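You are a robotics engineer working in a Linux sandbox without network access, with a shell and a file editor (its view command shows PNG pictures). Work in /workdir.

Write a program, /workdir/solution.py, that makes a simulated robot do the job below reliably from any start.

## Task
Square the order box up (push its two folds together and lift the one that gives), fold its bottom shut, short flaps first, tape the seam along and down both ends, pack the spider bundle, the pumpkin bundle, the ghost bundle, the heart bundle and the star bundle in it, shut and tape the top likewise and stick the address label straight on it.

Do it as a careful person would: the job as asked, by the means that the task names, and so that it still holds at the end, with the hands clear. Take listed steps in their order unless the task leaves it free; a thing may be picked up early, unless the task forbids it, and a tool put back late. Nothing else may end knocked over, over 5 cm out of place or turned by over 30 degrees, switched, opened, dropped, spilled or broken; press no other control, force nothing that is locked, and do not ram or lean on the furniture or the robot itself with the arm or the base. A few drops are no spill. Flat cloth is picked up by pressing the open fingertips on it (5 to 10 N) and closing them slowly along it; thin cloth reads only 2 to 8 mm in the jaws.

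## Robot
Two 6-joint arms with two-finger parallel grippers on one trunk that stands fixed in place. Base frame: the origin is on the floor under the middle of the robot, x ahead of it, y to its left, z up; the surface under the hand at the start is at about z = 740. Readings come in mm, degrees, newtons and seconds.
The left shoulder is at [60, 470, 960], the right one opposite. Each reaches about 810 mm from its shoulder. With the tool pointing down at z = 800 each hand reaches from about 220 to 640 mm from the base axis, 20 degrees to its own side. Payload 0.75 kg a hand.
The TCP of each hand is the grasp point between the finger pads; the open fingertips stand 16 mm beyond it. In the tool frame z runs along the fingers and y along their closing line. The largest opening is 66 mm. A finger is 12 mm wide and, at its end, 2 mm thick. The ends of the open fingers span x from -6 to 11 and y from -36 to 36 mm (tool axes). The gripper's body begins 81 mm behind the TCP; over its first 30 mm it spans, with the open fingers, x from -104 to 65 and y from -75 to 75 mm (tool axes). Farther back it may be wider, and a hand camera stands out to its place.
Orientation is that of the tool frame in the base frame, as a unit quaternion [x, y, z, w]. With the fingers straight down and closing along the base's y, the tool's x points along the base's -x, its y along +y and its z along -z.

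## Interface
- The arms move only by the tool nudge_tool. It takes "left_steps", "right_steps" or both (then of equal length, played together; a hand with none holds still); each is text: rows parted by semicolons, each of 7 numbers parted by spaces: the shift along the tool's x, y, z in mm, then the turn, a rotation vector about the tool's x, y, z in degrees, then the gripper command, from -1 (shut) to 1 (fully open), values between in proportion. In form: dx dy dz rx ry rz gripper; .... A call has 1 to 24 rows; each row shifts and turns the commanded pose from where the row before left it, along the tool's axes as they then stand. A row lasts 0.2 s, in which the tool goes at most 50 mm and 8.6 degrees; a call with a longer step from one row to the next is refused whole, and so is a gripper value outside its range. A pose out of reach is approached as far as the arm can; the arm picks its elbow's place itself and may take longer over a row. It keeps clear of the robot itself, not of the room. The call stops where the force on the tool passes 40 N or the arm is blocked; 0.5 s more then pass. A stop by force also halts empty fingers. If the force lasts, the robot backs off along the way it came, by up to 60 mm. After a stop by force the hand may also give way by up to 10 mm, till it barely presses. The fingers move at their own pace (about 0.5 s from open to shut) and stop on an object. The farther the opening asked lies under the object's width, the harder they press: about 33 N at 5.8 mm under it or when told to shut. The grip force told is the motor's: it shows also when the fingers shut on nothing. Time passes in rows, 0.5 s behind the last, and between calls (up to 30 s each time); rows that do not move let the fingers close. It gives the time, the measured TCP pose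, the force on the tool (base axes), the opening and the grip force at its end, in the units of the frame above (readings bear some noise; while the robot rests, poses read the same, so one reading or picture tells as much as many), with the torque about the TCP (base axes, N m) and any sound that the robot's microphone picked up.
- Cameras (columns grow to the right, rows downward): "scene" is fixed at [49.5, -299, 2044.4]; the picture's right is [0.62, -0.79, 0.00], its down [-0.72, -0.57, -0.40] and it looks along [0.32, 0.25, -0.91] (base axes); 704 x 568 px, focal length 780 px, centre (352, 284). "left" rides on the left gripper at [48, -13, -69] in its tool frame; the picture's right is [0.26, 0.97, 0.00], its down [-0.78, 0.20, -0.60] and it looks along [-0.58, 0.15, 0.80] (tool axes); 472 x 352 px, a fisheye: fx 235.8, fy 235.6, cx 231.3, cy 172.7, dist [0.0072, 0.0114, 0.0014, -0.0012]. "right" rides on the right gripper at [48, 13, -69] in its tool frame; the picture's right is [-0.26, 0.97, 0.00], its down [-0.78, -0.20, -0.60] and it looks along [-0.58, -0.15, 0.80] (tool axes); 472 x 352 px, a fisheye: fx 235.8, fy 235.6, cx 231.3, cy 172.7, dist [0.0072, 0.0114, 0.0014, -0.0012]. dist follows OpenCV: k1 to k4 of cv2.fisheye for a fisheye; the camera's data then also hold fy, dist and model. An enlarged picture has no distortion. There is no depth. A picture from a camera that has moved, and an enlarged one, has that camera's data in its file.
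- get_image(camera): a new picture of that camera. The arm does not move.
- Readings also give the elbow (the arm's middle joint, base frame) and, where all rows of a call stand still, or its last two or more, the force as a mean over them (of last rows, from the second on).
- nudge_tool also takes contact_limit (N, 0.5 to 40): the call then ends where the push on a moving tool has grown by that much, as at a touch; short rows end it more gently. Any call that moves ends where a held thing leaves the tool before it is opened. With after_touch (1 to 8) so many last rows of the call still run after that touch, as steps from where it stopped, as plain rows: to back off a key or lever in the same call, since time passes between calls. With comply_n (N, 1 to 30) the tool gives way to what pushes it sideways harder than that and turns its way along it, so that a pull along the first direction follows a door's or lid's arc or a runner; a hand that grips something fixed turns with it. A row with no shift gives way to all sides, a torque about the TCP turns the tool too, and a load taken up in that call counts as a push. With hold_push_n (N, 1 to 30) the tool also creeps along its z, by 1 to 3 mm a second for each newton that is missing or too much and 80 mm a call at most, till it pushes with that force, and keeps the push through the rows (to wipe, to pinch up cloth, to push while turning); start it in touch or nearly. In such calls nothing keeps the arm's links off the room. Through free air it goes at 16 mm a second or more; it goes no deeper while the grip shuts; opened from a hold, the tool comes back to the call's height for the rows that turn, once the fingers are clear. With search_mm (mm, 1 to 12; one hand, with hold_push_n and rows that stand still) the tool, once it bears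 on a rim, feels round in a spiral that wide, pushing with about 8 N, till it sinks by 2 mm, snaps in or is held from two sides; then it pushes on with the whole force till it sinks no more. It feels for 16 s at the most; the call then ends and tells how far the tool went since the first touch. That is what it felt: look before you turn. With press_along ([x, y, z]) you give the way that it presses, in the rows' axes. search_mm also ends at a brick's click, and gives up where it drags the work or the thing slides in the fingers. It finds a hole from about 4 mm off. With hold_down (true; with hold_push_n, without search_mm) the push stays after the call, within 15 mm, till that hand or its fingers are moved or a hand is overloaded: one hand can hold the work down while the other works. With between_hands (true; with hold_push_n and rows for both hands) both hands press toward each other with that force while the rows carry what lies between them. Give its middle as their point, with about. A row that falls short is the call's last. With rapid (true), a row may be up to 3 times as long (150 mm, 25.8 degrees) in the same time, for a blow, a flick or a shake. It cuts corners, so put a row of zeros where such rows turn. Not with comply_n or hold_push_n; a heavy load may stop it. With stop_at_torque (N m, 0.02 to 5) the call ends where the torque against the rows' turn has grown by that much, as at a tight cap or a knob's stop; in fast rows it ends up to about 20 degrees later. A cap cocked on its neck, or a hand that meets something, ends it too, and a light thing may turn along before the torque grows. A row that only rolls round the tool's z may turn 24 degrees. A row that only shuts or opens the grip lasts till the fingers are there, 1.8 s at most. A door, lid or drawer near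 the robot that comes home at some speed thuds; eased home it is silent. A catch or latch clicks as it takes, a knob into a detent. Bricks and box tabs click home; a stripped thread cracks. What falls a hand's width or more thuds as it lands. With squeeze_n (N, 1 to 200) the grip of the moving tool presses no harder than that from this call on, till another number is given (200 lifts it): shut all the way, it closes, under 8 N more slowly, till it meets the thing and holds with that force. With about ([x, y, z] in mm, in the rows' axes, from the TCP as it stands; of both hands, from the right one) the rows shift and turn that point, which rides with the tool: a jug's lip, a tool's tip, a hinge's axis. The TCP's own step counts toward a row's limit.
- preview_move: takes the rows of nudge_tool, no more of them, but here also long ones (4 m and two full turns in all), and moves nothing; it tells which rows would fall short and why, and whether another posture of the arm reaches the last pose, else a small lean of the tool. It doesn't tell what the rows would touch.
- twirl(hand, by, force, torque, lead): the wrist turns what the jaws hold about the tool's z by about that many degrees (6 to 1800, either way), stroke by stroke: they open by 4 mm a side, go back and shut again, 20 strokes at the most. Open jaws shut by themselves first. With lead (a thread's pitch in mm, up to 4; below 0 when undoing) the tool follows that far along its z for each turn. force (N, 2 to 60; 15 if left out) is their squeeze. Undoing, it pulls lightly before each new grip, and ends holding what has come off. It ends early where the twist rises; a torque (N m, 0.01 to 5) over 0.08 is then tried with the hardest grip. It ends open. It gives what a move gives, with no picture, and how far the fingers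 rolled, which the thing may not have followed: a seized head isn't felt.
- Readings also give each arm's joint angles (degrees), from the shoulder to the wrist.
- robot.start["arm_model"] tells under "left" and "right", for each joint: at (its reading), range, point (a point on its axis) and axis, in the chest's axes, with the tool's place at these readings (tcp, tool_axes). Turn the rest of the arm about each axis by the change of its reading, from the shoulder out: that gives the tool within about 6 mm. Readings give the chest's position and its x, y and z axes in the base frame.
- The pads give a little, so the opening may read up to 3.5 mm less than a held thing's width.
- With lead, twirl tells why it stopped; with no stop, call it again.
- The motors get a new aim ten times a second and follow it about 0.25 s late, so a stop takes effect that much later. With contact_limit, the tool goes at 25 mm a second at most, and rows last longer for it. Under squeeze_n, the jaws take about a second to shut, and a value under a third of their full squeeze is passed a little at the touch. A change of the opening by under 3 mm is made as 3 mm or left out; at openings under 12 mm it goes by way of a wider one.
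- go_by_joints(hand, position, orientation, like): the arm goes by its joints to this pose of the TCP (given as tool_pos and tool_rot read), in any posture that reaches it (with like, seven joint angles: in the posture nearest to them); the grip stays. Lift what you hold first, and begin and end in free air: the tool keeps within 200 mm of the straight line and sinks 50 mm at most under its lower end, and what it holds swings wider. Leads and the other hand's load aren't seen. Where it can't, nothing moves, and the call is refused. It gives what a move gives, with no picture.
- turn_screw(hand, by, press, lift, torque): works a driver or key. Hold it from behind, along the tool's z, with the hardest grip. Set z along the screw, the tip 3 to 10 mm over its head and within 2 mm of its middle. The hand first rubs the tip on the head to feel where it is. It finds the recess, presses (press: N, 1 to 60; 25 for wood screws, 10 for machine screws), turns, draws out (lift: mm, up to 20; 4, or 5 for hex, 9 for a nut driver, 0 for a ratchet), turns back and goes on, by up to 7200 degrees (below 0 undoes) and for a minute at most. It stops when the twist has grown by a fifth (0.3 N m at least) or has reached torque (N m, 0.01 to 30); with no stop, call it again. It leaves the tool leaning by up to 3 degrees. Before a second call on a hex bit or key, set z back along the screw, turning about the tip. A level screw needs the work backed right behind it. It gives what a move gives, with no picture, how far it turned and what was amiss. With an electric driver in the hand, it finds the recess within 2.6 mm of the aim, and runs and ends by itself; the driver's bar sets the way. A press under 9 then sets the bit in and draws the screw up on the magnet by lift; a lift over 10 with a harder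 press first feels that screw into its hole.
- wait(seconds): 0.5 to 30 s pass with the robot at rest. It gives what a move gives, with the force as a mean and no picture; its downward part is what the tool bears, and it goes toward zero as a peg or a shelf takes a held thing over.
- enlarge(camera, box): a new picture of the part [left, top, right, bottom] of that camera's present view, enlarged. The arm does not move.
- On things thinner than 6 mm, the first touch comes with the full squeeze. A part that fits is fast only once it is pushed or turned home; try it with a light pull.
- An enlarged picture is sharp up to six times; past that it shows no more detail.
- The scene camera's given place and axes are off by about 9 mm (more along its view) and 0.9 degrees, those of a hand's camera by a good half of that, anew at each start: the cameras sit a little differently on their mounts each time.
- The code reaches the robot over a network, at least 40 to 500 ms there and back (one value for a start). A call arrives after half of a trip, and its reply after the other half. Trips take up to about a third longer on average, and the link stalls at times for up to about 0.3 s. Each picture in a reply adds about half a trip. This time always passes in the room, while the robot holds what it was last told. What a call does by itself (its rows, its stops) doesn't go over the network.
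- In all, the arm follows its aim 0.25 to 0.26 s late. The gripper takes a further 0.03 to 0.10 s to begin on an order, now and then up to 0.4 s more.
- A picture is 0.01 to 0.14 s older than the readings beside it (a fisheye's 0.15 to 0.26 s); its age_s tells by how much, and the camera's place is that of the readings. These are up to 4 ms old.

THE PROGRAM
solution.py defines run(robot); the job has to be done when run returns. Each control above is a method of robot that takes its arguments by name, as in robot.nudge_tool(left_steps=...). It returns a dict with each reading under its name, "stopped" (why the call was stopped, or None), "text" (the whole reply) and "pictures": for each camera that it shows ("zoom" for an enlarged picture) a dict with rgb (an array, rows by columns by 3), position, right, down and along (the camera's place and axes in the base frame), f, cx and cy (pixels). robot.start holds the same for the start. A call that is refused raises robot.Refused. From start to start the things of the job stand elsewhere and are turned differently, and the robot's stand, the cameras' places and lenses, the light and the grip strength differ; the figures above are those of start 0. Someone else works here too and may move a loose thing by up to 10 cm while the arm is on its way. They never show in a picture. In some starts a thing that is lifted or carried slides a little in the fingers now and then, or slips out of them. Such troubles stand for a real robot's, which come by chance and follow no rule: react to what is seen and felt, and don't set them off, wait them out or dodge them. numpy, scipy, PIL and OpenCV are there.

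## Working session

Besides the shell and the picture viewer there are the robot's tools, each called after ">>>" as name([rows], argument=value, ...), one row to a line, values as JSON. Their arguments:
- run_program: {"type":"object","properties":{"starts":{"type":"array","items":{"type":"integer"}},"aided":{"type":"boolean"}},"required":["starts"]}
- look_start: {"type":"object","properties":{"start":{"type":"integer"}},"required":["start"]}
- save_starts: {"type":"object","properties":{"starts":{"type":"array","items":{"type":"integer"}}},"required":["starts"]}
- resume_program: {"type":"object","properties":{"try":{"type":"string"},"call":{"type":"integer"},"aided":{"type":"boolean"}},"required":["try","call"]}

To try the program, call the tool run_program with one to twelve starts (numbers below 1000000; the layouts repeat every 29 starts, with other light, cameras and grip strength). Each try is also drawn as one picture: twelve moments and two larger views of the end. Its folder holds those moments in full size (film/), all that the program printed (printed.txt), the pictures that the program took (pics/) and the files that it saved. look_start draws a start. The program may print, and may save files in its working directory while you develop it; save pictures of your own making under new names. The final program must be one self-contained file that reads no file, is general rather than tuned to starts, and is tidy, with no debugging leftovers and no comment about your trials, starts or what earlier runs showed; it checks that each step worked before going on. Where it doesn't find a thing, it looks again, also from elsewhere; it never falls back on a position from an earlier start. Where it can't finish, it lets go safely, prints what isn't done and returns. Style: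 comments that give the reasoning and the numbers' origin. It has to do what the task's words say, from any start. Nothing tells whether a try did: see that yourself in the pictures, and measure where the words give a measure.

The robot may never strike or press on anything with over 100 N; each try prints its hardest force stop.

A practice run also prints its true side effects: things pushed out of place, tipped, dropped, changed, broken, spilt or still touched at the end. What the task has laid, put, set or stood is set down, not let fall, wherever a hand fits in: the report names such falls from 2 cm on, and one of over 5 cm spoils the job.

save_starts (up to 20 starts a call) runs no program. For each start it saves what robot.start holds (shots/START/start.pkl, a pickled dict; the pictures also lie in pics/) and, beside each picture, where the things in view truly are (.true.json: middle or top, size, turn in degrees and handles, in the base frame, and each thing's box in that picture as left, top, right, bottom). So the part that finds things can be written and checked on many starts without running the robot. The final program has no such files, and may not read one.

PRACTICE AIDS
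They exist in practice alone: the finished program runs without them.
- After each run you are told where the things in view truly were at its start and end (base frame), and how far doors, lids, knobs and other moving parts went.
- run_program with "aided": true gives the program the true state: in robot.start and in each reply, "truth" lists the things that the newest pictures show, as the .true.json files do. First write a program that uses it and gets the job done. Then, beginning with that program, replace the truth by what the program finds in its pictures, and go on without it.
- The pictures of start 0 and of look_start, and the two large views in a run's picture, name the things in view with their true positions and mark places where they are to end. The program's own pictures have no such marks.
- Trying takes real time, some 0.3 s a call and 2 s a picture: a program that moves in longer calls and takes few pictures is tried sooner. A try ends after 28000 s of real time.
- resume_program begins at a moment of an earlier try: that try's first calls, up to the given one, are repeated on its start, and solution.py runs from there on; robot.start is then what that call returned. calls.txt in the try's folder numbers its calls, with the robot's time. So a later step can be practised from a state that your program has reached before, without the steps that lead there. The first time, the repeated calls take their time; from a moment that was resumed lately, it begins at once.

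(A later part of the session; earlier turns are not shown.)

```bash
cd /workdir; wc -l src/*.py dev/hooks.py; ls runs/067_start12/pics | tail -20; cat build.sh; cat dev/s.py
```

```text
  205 src/1_base.py
  423 src/2_vision.py
  255 src/3_motion.py
   67 src/4_things.py
  130 src/5_poses.py
  520 src/6_job.py
  102 dev/hooks.py
 1702 total
360_zoom.json
360_zoom.png
362_left.json
362_left.png
364_left.json
364_left.png
366_zoom.json
366_zoom.png
367_zoom.json
367_zoom.png
#!/bin/sh
# ./build.sh [extra dev files]: src + dev hooks -> solution.py ;  ./build.sh final: src alone
cd /workdir
if [ "$1" = final ]; then cat src/*.py > solution.py; else cat src/*.py dev/hooks.py "$@" > solution.py; fi
python3 -m py_compile solution.py
def extra(job):
    job.park('right')
    c=np.array([*job.board[:2],783.])
    job.view('scene',c)
    for d in (400,260): job.look_from('left',c,d,steep=75)
    site=Site.of(job.board,783)
    job.park('left'); job.view('scene',c)
    job.call('enlarge',camera='scene',box=[290,130,450,260])
DEV['extra']=extra
```

```bash
cd /workdir; cat src/1_base.py src/2_vision.py
```

```text
import itertools
import math
import re
from typing import NamedTuple

import cv2
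import numpy as np
from scipy.spatial.transform import Rotation

X, Y, Z = np.eye(3)
ZERO = np.zeros(3)
HANDS = ('left', 'right')
TABLE = 740.0


class Trouble(Exception):
    """A step did not go as planned."""


class OutOfReach(Trouble):
    """No posture of the arm gives a pose; nothing has moved."""


# ---------------------------------------------------------------- geometry

def norm(v):
    return np.linalg.norm(v, axis=-1)


def unit(v):
    v = np.asarray(v, float)
    return v / norm(v)[..., None]


def sin(deg):
    return np.sin(np.radians(deg))


def cos(deg):
    return np.cos(np.radians(deg))


def wrap(deg, period=360):
    return (deg + period / 2) % period - period / 2


def heading(deg):
    return np.array([cos(deg), sin(deg), 0.0])


def yaw_of(v):
    return math.degrees(math.atan2(v[1], v[0]))


def level(v):
    return np.asarray(v, float) * [1, 1, 0]


def turn(vector):
    """The rotation matrix of a rotation vector."""
    return cv2.Rodrigues(np.radians(np.asarray(vector, float)))[0]


def turn_of(R):
    """The rotation vector of a rotation matrix."""
    return np.degrees(Rotation.from_matrix(R).as_rotvec())


def spin(axis, deg):
    """Rotation matrices about the coordinate axis 0, 1 or 2, for any array of angles."""
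    i, j = (axis + 1) % 3, (axis + 2) % 3
    R = np.zeros(np.shape(deg) + (3, 3))
    R[..., axis, axis] = 1
    R[..., i, i] = R[..., j, j] = cos(deg)
    R[..., j, i], R[..., i, j] = sin(deg), -sin(deg)
    return R


def frame(z, x=None, y=None):
    """Tool axes with the fingers along z, and x or y as near as may be to the one given."""
    z = unit(z)
    y = unit(np.cross(z, x if y is None else np.cross(y, z)))
    return np.column_stack([np.cross(y, z), y, z])


def leaning(*leans):
    """The fingers' direction when the wrist leans from the vertical by (level direction, angle) pairs."""
    return unit(-Z - sum(d * sin(a) / cos(a) for d, a in leans))


class Pose(NamedTuple):
    """A pose of the point between the fingertips, the opening (None: as it is) and the push to exert."""
    p: np.ndarray
    R: np.ndarray
    gap: float = None
    push: np.ndarray = ZERO

    def moved(self, shift):
        return self._replace(p=self.p + shift)

    def but(self, **changes):
        return self._replace(**changes)

    def toward(self, other, t):
        return Pose(self.p + (other.p - self.p) * t, self.R @ turn(t * turn_of(self.R.T @ other.R)),
                    self.gap if other.gap is None else other.gap, self.push + (other.push - self.push) * t)

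    def steps_to(self, other, mm, deg):
        return math.ceil(max(norm(other.p - self.p) / mm, norm(turn_of(self.R.T @ other.R)) / deg, 1))


class Solids(NamedTuple):
    """Cuboids: their middles, axes and half sizes."""
    middle: np.ndarray
    axes: np.ndarray
    half: np.ndarray

    @staticmethod
    def of(items):
        return Solids(*(np.array(column, float) for column in zip(*items)))

    def placed(self, p, R):
        return Solids(p + self.middle @ R.T, R @ self.axes, self.half)

    def plus(self, other):
        return Solids(*(np.concatenate(pair) for pair in zip(self, other)))

    def distance(self, points):
        """From each point to the nearest cuboid; below 0 inside."""
        out = np.abs((points.reshape(-1, 3) - self.middle[:, None]) @ self.axes) - self.half[:, None]
        return (norm(np.maximum(out, 0)) + np.minimum(out.max(-1), 0)).min(0).reshape(points.shape[:-1])

    def depth(self, eye, rays):
        """How far each ray goes to the first cuboid; infinite if it misses them all."""
        start = (eye - self.middle)[:, None] @ self.axes
        along = rays.reshape(-1, 3) @ self.axes + 1e-12
        a, b = (-self.half[:, None] - start) / along, (self.half[:, None] - start) / along
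        enter, leave = np.minimum(a, b).max(-1), np.maximum(a, b).min(-1)
        return np.where((enter < leave) & (enter > 0), enter, np.inf).min(0).reshape(rays.shape[:-1])


# ---------------------------------------------------------------- the arms' build

# Lengths and ranges as robot.start["arm_model"] gives them. The fingertips are 16 mm beyond the TCP.
SIDE = {'left': 1, 'right': -1}
SHOULDER = {hand: np.array([60.0, 470.0 * SIDE[hand], 960.0]) for hand in HANDS}
UPPER_ARM, FOREARM, TIP, HAND = np.array([60.0, 0.0, 300.0]), 300.0, 16.0, 215.7
# The wrist's bend is kept on its positive side: rows that pass through zero there shift the command.
RANGE = np.array([[-175, 175], [-104, 70], [2, 178], [-175, 175], [6, 126], [-175, 175]], float)
TOOL_AXES = spin(1, 90)
OPEN = 66.0


def links(hand, q):
    """Elbow, wrist, fingertip and tool axes for any array of six joint angles."""
    s = -SIDE[hand]
    upper = spin(2, s * q[..., 0]) @ spin(1, q[..., 1])
    lower = upper @ spin(1, q[..., 2] - 90)
    R = lower @ spin(0, s * q[..., 3]) @ spin(1, q[..., 4]) @ spin(0, s * q[..., 5]) @ TOOL_AXES
    elbow = SHOULDER[hand] + upper @ UPPER_ARM
    wrist = elbow + FOREARM * lower[..., 0]
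    return elbow, wrist, wrist + HAND * R[..., 2], R


def forward(hand, q):
    return Pose(*links(hand, q)[2:])


def inverse(hand, pose):
    """The joint angles for a pose, or None where the arm is too short (5 mm are kept in hand)."""
    s, upper, offset = -SIDE[hand], norm(UPPER_ARM), yaw_of(UPPER_ARM[[2, 0]])
    w = pose.p - HAND * pose.R[:, 2] - SHOULDER[hand]
    d = norm(w)
    if not 120 < d < upper + FOREARM - 5:
        return None
    q1 = math.degrees(math.acos(w[2] / d) - math.acos((upper ** 2 + d * d - FOREARM ** 2) / (2 * upper * d))) - offset
    q2 = 180 + offset - math.degrees(math.acos((upper ** 2 + FOREARM ** 2 - d * d) / (2 * upper * FOREARM)))
    M = (spin(2, yaw_of(w)) @ spin(1, q1 + q2 - 90)).T @ pose.R @ TOOL_AXES.T
    return np.array([s * yaw_of(w), q1, q2, s * yaw_of([-M[2, 0], M[1, 0]]),
                     math.degrees(math.acos(np.clip(M[0, 0], -1, 1))), s * yaw_of([M[0, 2], M[0, 1]])])


def spare(q):
    """Degrees to the nearest end of a joint's range."""
    return -math.inf if q is None else float(np.minimum(q - RANGE[:, 0], RANGE[:, 1] - q).min())


# The hand as balls (x, y, z, radius; tool axes, from the fingertips), after the spans in its description:
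# a finger (y from its pad), then the rail, the fisheye camera, the second camera, motor and wrist.
FINGER_BALLS = np.array([[0, 1, -5, 6], [2, 5, -18, 9], [5, 10, -34, 12], [7, 16, -52, 17], [9, 18, -76, 20]], float)
BODY_BALLS = np.array([[0, y, -119, 23] for y in (-53, -26, 0, 26, 53)]
                      + [[46, 0, -94, 25], [-45, 0, -145, 18], [-86, 0, -132, 26], [0, 0, -155, 40], [0, 0, -212, 40]], float)


def balls(hand, q, gap, load=None):
    """Middles and radii of balls that cover the arm, its hand and what that holds."""
    elbow, wrist, p, R = links(hand, q)
    finger = FINGER_BALLS + [0, gap / 2, 0, 0]
    tool = np.vstack([finger, finger * [1, -1, 1, 1], BODY_BALLS] + ([] if load is None else [load]))
    t = np.linspace(0.14, 1, 7)[:, None]
    arm = [a[..., None, :] + (b - a)[..., None, :] * t for a, b in ((wrist, elbow), (elbow, SHOULDER[hand]))]
    middles = np.concatenate([p[..., None, :] + tool[:, :3] @ np.swapaxes(R, -1, -2), *arm], axis=-2)
    return middles, np.r_[tool[:, 3], [38] * 7, [52] * 7]


# ---------------------------------------------------------------- pictures

class View:
    """A picture with its lens. An 'eye' is the camera's Pose, its axes right, down and along."""

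    def __init__(self, camera, picture):
        self.camera = camera
        self.rgb = balanced(cv2.GaussianBlur(picture['rgb'].astype(np.float32), (0, 0), 0.7))
        u, _, v = np.linalg.svd(np.column_stack([picture['right'], picture['down'], picture['along']]))
        self.told = Pose(np.array(picture['position'], float), u @ v)
        self.focal = np.array([picture['f'], picture.get('fy', picture['f'])])
        self.centre = np.array([picture['cx'], picture['cy']])
        self.bulge = [*picture['dist'][::-1], 1] if picture.get('model') == 'fisheye' else None
        self.eye = self.told
        self.joints, self.play = None, 0
        self.free = np.ones(self.rgb.shape[:2], np.float32)

    def pixels(self, points, eye=None):
        eye = eye or self.eye
        d = (points - eye.p) @ eye.R
        if self.bulge is None:
            return self.centre + self.focal * d[..., :2] / np.maximum(d[..., 2:], 1)
        r = norm(d[..., :2])[..., None] + 1e-9
        t = np.minimum(np.arctan2(r, d[..., 2:]), 1.6)
        return self.centre + self.focal * d[..., :2] / r * t * np.polyval(self.bulge, t * t)

    def rays(self, pixels, eye=None):
        a = (pixels - self.centre) / self.focal
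        r = norm(a)[..., None] + 1e-9
        t = np.arctan(r)
        if self.bulge is not None:
            for _ in range(4):
                t = np.minimum(r, 1.6) / np.polyval(self.bulge, t * t)
        return np.concatenate([a / r * np.sin(t), np.cos(t)], axis=-1) @ (eye or self.eye).R.T

    def hide(self, points, grow):
        """Mark the hull of these points as showing the robot."""
        hull = np.zeros(self.free.shape, np.uint8)
        cv2.fillConvexPoly(hull, cv2.convexHull(self.pixels(points, self.told).round().astype(np.int32)), 1)
        self.free[cv2.dilate(hull, np.ones((grow, grow), np.uint8)) > 0] = 0

    def hide_balls(self, middles, radii):
        off = middles - self.eye.p
        for px, size, ahead in zip(self.pixels(middles), radii / norm(off), unit(off) @ self.eye.R[:, 2]):
            if ahead > 0.2:
                cv2.circle(self.free, tuple(px.round().astype(int)), int(self.focal[0] * min(size, 0.8)), 0, -1)

    def sample(self, pixels):
        """Colours at an array of pixels; NaN outside the picture and on the robot."""
        pixels = pixels.astype(np.float32)
        colour, free = (cv2.remap(image, pixels[..., 0], pixels[..., 1], cv2.INTER_LINEAR) for image in (self.rgb, self.free))
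        return np.where(free[..., None] > 0.99, colour, np.nan)


def log_ratio(rgb, a, b):
    """Ratios of channels hardly change with shade; the 8 grey levels calm the noise in the dark."""
    return np.log((rgb[..., a] + 8) / (rgb[..., b] + 8))


def balanced(rgb):
    """Take out colour cast and exposure: what is bright and nearly grey, mostly the table, becomes a grey of 140."""
    some = rgb[::4, ::4].reshape(-1, 3)
    grey = some[(np.abs(log_ratio(some, 0, 2)) < 0.26) & (some.min(1) > 85)]
    if len(grey) < 200:
        return rgb
    brightness = grey.mean(1, keepdims=True)
    return rgb / np.median(grey / brightness, axis=0) * (140 / np.median(brightness))


def ramp(value, low, high):
    return np.clip((value - low) / (high - low), 0, 1)


def card_like(rgb):
    """ln(red/blue) is within 0.15 of zero for the grey table, and 0.5 to 1 for card."""
    return ramp(log_ratio(rgb, 0, 2), 0.05, 0.55)


def red_like(rgb):
    """The gun's red falls off from red to green only; card and orange cloth fall off evenly down to blue."""
    return ramp(log_ratio(rgb, 0, 1) - log_ratio(rgb, 1, 2), 0.2, 0.6)


def tape_like(rgb):
    """ln(green/blue) is about 0.4 for card and over 1 for the orange tape."""
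    return ramp(log_ratio(rgb, 1, 2), 0.4, 0.9)


def paper_like(rgb):
    return ramp(rgb.min(-1), 100, 175)


def board_like(rgb):
    """Darker than the table, or coloured like a bundle."""
    return np.maximum(1 - ramp(rgb.mean(-1), 88, 118), ramp(log_ratio(rgb, 0, 2), 0.1, 0.3))


class Outline(NamedTuple):
    """Points on a model's outline: on which solid, where on it, and their pixels and outward normals."""
    solid: np.ndarray
    spot: np.ndarray
    pixel: np.ndarray
    normal: np.ndarray

    def points(self, solids):
        return solids.middle[self.solid] + (solids.axes[self.solid] @ self.spot[..., None])[..., 0]

    def only(self, keep):
        return Outline(*(column[keep] for column in self))


def outline_of(solids, view, eye, spacing=8):
    """Sample every edge of the solids, and keep what has solid on one side in the picture and none on the other."""
    rows = []
    for k, half in enumerate(solids.half):
        for a in range(3):
            n = int(2 * half[a] / spacing)
            for signs in itertools.product((-1, 1), repeat=2):
                spot = np.roll(np.column_stack([(np.arange(n) * 2 + 1) / max(n, 1) - 1, np.tile(signs, (n, 1))]), a, axis=1)
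                rows.append(np.column_stack([np.full(n, k), np.full(n, a), spot * half]))
    rows = np.vstack(rows)
    solid, axis = rows[:, :2].astype(int).T
    points = Outline(solid, rows[:, 2:], None, None).points(solids)
    pixel = view.pixels(points, eye)
    normal = unit((view.pixels(points + solids.axes[solid, :, axis], eye) - pixel)[:, ::-1] * [1, -1] + 1e-9)
    line = Outline(solid, rows[:, 2:], pixel, normal).only(np.isfinite(view.sample(pixel[None])[0, :, 0]))
    if not len(line.solid):
        return line
    probes = line.pixel[:, None] + np.array([-4, -0.4, 0.4, 4])[:, None] * line.normal[:, None]
    covered = np.isfinite(solids.depth(eye.p, view.rays(probes, eye)))
    inward = (covered == [0, 0, 1, 1]).all(1)
    line.normal[inward] *= -1
    return line.only(inward | (covered == [1, 1, 0, 0]).all(1))


def find_edges(view, line, likeness, reach):
    """Move each outline point along its normal to the nearest step from the thing to something else."""
    s = np.arange(-reach - 3, reach + 3.1, 0.5)
    rgb = view.sample(line.pixel[:, None] + s[:, None] * line.normal[:, None])
    windows = np.lib.stride_tricks.sliding_window_view(rgb, 13, axis=1)
    inner, outer = windows[..., :4].mean(-1), windows[..., -4:].mean(-1)
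    step = np.nan_to_num(likeness(inner) - likeness(outer)) > 0.4
    # The edge lies where the colour is halfway between both sides: the area under the profile tells where.
    change = (inner - outer)[..., None]
    share = ((windows - outer[..., None]) * change).sum(2) / ((change ** 2).sum(2) + 1e-6)
    off = np.nan_to_num(share.sum(-1) / 2 - 3.25, nan=9)
    cost = np.where(step & (np.abs(off) < 0.6), np.abs(s[6:-6] + off), np.inf)
    rows, best = np.arange(len(cost)), cost.argmin(1)
    found = line._replace(pixel=line.pixel + (s[6:-6][best] + off[rows, best])[:, None] * line.normal)
    return found.only(np.isfinite(cost[rows, best]))


class Fit(NamedTuple):
    x: np.ndarray
    covariance: np.ndarray
    points: int         # outline points in sight
    share: float        # the part of them that lies on an edge in the picture
    surprise: float     # how far the result is from the prior, as a squared Mahalanobis distance

    @property
    def good(self):
        return self.points > 25 and self.share > 0.6 and self.surprise < 60


def fit_outline(views, solids_at, eyes_at, likeness, prior, covariance, start=None, reaches=(20, 13, 8, 5, 3, 3)):
    """Bring a model's outline onto the edges in the views, weighed against a Gaussian prior on its parameters.

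    The search for edges narrows from round to round, and what stays far off counts less and less.
    """
    x = np.array(prior if start is None else start, float)
    information = np.linalg.inv(covariance)
    for reach in reaches:
        solids, eyes = solids_at(x), eyes_at(x)
        lines = [outline_of(solids, view, eye) for view, eye in zip(views, eyes)]
        edges = [find_edges(view, line, likeness, reach) if len(line.solid) else line for view, line in zip(views, lines)]

        def misses(x):
            solids = solids_at(x)
            return np.concatenate([((view.pixels(edge.points(solids), eye) - edge.pixel) * edge.normal).sum(1)
                                   for view, eye, edge in zip(views, eyes_at(x), edges)])

        miss = misses(x)
        slope = np.column_stack([(misses(x + 0.01 * e) - miss) / 0.01 for e in np.eye(len(x))])
        scale, step = max(reach / 4, 0.8), np.zeros(len(x))
        for _ in range(6):
            weight = 1 / (1 + ((miss + slope @ step) / scale) ** 2) / max(scale, 2) ** 2
            normal = slope.T @ (slope * weight[:, None]) + information
            step = -np.linalg.solve(normal, slope.T @ (weight * miss) + information @ (x - prior))
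        x += step
    points = sum(len(line.solid) for line in lines)
    share = (np.abs(miss + slope @ step) < 1.5).sum() / max(points, 1)
    return Fit(x, np.linalg.inv(normal), points, share, (x - prior) @ information @ (x - prior))


def rough_shift(views, solids, middle, likeness, mm, deg):
    """Try shifts and turns of a thing on the table; gives (x, y, yaw) of the one whose outline shows best."""
    shifts = np.linspace(-mm, mm, 2 * math.ceil(mm / 7) + 1)
    shifts = np.array(list(itertools.product(shifts, shifts, [0])))
    yaws = np.linspace(-deg, deg, 2 * math.ceil(deg / 4) + 1)
    score = -0.02 * (norm(shifts) / mm)[None] - 0.02 * np.abs(yaws / deg)[:, None]
    for view in views:
        line = outline_of(solids, view, view.eye, 16)
        if len(line.solid) < 5:
            continue
        points = line.points(solids)
        # Probes 6 mm to either side of the outline, fixed to the thing, bridge the gaps of the grid.
        aside = view.rays(line.pixel + line.normal) - view.rays(line.pixel)
        for i, yaw in enumerate(yaws):
            inner, outer = (likeness(view.sample(view.pixels(
                (points + side * unit(aside) - middle) @ spin(2, yaw).T + middle + shifts[:, None]))) for side in (-6, 6))
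            score[i] += np.nan_to_num(inner - outer).mean(1)
    i, j = np.unravel_index(score.argmax(), score.shape)
    return np.array([*shifts[j, :2], yaws[i]])


class Plan:
    """Views laid onto a level plane, so that lengths and angles on it can be read off."""

    def __init__(self, views, middle, size, mm):
        self.mm, self.origin = mm, np.array([middle[0] - size[0] / 2, middle[1] - size[1] / 2, middle[2]])
        i, j = np.meshgrid(np.arange(0, size[0], mm), np.arange(0, size[1], mm))
        points = self.points = self.origin + np.stack([i, j, 0 * i], axis=-1)
        self.rgb, best = np.full(points.shape, np.nan, np.float32), np.zeros(i.shape)
        for view in views:
            # Each point is taken from the view that looks down on it most steeply.
            rgb, steep = view.sample(view.pixels(points)), unit(view.eye.p - points)[..., 2]
            better = np.isfinite(rgb[..., 0]) & (steep > best)
            self.rgb[better], best[better] = rgb[better], steep[better]

    def point(self, column, row):
        return self.origin + [column * self.mm, row * self.mm, 0]

    def best_match(self, image, solids, yaws, rim=14):
        """Place (x, y, yaw) and score (1 at best) where the image is 1 within the solids' footprint and 0 round it."""
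        image = np.nan_to_num(2 * image - 1).astype(np.float32)
        r = int(((norm(solids.middle[:, :2]) + norm(solids.half[:, :2])).max() + rim) / self.mm) + 1
        grid = np.stack(np.mgrid[-r:r + 1, -r:r + 1, 0:1], axis=-1)[:, :, 0, [1, 0, 2]] * self.mm
        footprint = Solids(level(solids.middle), solids.axes, solids.half + [0, 0, 1000])
        best = (None, -1)
        for yaw in yaws:
            out = footprint.distance(grid @ spin(2, yaw))
            inside, around = out < 0, (out >= 0) & (out < rim)
            kernel = (inside / inside.sum() - around / around.sum()).astype(np.float32) / 2
            _, score, _, at = cv2.minMaxLoc(cv2.filter2D(image, -1, kernel, borderType=cv2.BORDER_CONSTANT))
            if score > best[1]:
                best = (np.array([*self.point(*at)[:2], yaw]), score)
        return best


def at_place(solids, place):
    return solids.placed(np.array([*place[:2], 0]), spin(2, place[2]))


def refine(views, solids, likeness, place):
    """The place (x, y, yaw) of a thing from its outline, starting some mm off; None if the outline does not show."""
    fit = fit_outline(views, lambda x: at_place(solids, x), lambda x: [view.eye for view in views], likeness,
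                      place, np.diag([15.0, 15.0, 6.0]) ** 2, reaches=(13, 8, 5, 3, 3))
    return fit.x if fit.good else None


# ---------------------------------------------------------------- what is known of the robot's errors and the box

# Where the top corner of an open finger shows in its camera, on the plane of the fingertips (tool axes).
FINGER_CORNER = np.array([8.2, 33.6, 0.0])


class Rig:
    """One Gaussian estimate of the errors in the readings, and of where the box stands.

    The box has known sizes and stands on a known table, so every picture of it measures the camera's true pose.
    For each arm: offsets of the six joints, shift and turn of the shoulder, shift and turn of the camera's mount.
    The spreads follow the robot's description (some mm, and 2 to 6 degrees at the hand, mostly from the wrist).
    """
    PART = {'left': np.arange(18), 'right': np.arange(18, 36), 'scene': np.arange(36, 42), 'box': np.arange(42, 45)}
    ARM_SPREAD = [0.8, 0.6, 0.6, 2.2, 1.8, 1.8, 4, 4, 4, 0.5, 0.8, 0.3, 4, 4, 4, 0.4, 0.4, 0.4]
    PLAY = 0.25     # degrees by which each joint may lie off its reading from one picture to the next

    def __init__(self):
        self.x = np.zeros(45)
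        self.covariance = np.diag(np.array(2 * self.ARM_SPREAD + [9, 9, 14, 0.6, 0.6, 0.6] + [100, 100, 30], float) ** 2)

    def tool(self, hand, q, x=None):
        """Where the fingertips truly are when the joints read q."""
        error = (self.x if x is None else x)[self.PART[hand]]
        pose, base = forward(hand, q + error[:6]), turn(error[9:12])
        return Pose(SHOULDER[hand] + error[6:9] + base @ (pose.p - SHOULDER[hand]), base @ pose.R)

    def joints(self, hand, pose):
        """What the joints will read when the fingertips truly are at this pose; None if it is out of reach."""
        error = self.x[self.PART[hand]]
        back = turn(-error[9:12])
        q = inverse(hand, Pose(SHOULDER[hand] + back @ (pose.p - SHOULDER[hand] - error[6:9]), back @ pose.R))
        return None if q is None else q - error[:6]

    def eye(self, view, x=None, play=0):
        error = (self.x if x is None else x)[self.PART[view.camera]]
        if view.camera == 'scene':
            return Pose(view.told.p + error[:3], turn(error[3:]) @ view.told.R)
        read, true = forward(view.camera, view.joints), self.tool(view.camera, view.joints + play, x)
        return Pose(true.p + true.R @ (read.R.T @ (view.told.p - read.p) + error[12:15]),
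                    true.R @ turn(error[15:]) @ read.R.T @ view.told.R)

    def update(self, miss, spread):
        """A Kalman step: miss(x) would be zero but for noise of that spread. An unlikely miss is left out."""
        now = miss(self.x)
        slope = np.column_stack([(miss(self.x + 0.01 * e) - now) / 0.01 for e in np.eye(len(self.x))])
        weight = np.linalg.inv(slope @ self.covariance @ slope.T + spread ** 2 * np.eye(len(now)))
        if now @ weight @ now < 25:
            gain = self.covariance @ slope.T @ weight
            self.x -= gain @ now
            self.covariance -= gain @ slope @ self.covariance

    def see_fingers(self, views):
        """The open fingers' top corners tell how the camera sits. Only the fingers are dark in all of the views."""
        view, read = views[0], forward(views[0].camera, views[0].joints)
        brightest = np.max([v.rgb.mean(-1) / np.percentile(v.rgb, 75) for v in views], axis=0).astype(np.float32)
        for side in (-1, 1):
            spots = np.stack(np.meshgrid(np.arange(-8, 22, 0.2), side * np.arange(20, 50, 0.2), 0, indexing='ij'), -1)[:, :, 0]
            pixels = view.pixels(read.p + spots @ read.R.T, view.told).astype(np.float32)
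            shade = cv2.remap(brightest, pixels[..., 0], pixels[..., 1], cv2.INTER_LINEAR)
            dark = shade < np.percentile(shade, (3, 80)).mean()
            corner = pixels[dark][(spots[dark] @ [1, -0.2 * side, 0]).argmax()]

            def miss(x):
                tool = self.tool(view.camera, view.joints, x)
                return view.pixels(tool.p + tool.R @ (FINGER_CORNER * [1, side, 1]), self.eye(view, x)) - corner
            self.update(miss, 1.2)


# The box, as measured in the pictures: inside 220 x 150, walls 90 high, flaps 75 long, card 3.5 thick.
# The long flaps are hinged one thickness farther out than the short ones, so that they lie on top.
HALF_LONG, HALF_WIDE, CARD, FLAP = 110.0, 75.0, 3.5, 75.0
LONG_HINGE, SHORT_HINGE = 46.5, 42.75       # from the walls' middle
FLAT = 2.0                                  # the angle between the walls of the flat box


class Box:
    """The box's shape. Its x runs along the long walls and its z toward the end that is being worked on.

    The flaps' angles (0 straight, 90 shut) go round: long at -y, short at +x, long at +y, short at -x.
    """

    def __init__(self):
        self.lying = True
        self.shear = FLAT
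        self.flaps = np.zeros(4)
        self.far_flaps = 0.0

    def axes(self, yaw):
        return spin(2, yaw) @ spin(0, 90 if self.lying else 0)

    def middle(self, place, shear=None):
        """A lying box is placed by its lowest wall, which stays put while the others swing."""
        if self.lying:
            swing = heading(self.shear if shear is None else shear) * HALF_WIDE
            return np.array([*place[:2], TABLE + CARD]) + self.axes(place[2]) @ swing
        return np.array([*place[:2], TABLE + LONG_HINGE + max(FLAP * cos(self.far_flaps) - 0.8, CARD / 2)])

    def panels(self, place, change=np.zeros(8)):
        """Walls and flaps at (x, y, yaw); change: of height, two tilts, shear and the four flaps."""
        shear = self.shear + change[3]
        across, items = heading(shear), []
        sides = ((-HALF_WIDE * across, X, HALF_LONG, LONG_HINGE), (HALF_LONG * X, across, HALF_WIDE, SHORT_HINGE),
                 (HALF_WIDE * across, -X, HALF_LONG, LONG_HINGE), (-HALF_LONG * X, -across, HALF_WIDE, SHORT_HINGE))
        for (inner, along, half, hinge), angle in zip(sides, self.flaps + change[4:]):
            out = np.array([along[1], -along[0], 0])
            wall = inner + out * CARD / 2
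            items.append((wall, np.array([along, -out, Z]).T, (half + 1, CARD / 2, hinge - 0.5)))
            for end, a in ((Z, angle), (-Z, self.far_flaps)):
                way, face = end * cos(a) - out * sin(a), out * cos(a) + end * sin(a)
                items.append((wall + end * hinge + way * (FLAP - 0.6) / 2, np.array([along, face, way]).T,
                              (half - 2, CARD / 2, (FLAP - 0.6) / 2)))
        return Solids.of(items).placed(self.middle(place, shear) + change[0] * Z,
                                       turn([change[1], change[2], 0]) @ self.axes(place[2]))


def fit_box(rig, box, views, moved=(0, 0), shear=1.0, flaps=3.0, tilt=0.4):
    """Fit the box in the views and, if it is found, improve the rig's estimate and the box's shape.

    moved: mm and degrees by which it may have slid; shear, flaps, tilt: the degrees by which these are unsure.
    If it does not fit well there, it is sought as far off as someone may have pushed it.
    """
    cameras = list(dict.fromkeys(view.camera for view in views))
    used = np.concatenate([Rig.PART[name] for name in ['box'] + cameras])
    n = len(used)
    extra = np.r_[0.7 + 2 * tilt, tilt, tilt, shear, np.broadcast_to(flaps, 4), np.repeat([Rig.PLAY + view.play for view in views], 6)]
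    prior = np.r_[rig.x[used], 0 * extra]
    cache = {}

    def solids_at(x):
        key = (*x[:3], *x[n:n + 8])
        if key not in cache:
            cache[key] = box.panels(x[:3], x[n:n + 8])
        return cache[key]

    def eyes_at(x):
        full = rig.x.copy()
        full[used] = x[:n]
        return [rig.eye(view, full, play) for view, play in zip(views, x[n + 8:].reshape(-1, 6))]

    def attempt(mm, deg):
        known = rig.covariance + np.diag(np.r_[np.zeros(42), mm, mm, deg] / 2) ** 2
        covariance = np.diag(np.r_[np.zeros(n), extra ** 2])
        covariance[:n, :n] = known[np.ix_(used, used)]
        start = prior.copy()
        if mm > 10:
            start[:3] += rough_shift(views, solids_at(prior), np.r_[prior[:2], 0], card_like, mm, deg)
        return fit_outline(views, solids_at, eyes_at, card_like, prior, covariance, start), known

    fit, known = attempt(*moved)
    if fit.share < 0.85 or not fit.good:
        fit, known = max((fit, known), attempt(120, 32), key=lambda found: found[0].good * found[0].share)
    if fit.good:
        # The rest of the estimate follows through its correlation with what was fitted.
        before = known[np.ix_(used, used)]
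        gain = known[:, used] @ np.linalg.inv(before)
        rig.x += gain @ (fit.x - prior)[:n]
        rig.covariance = known + gain @ (fit.covariance[:n, :n] - before) @ gain.T
        box.shear += fit.x[n + 3]
        box.flaps = box.flaps + fit.x[n + 4:n + 8]
        for view, eye in zip(views, eyes_at(fit.x)):
            view.eye = eye
    return fit
```

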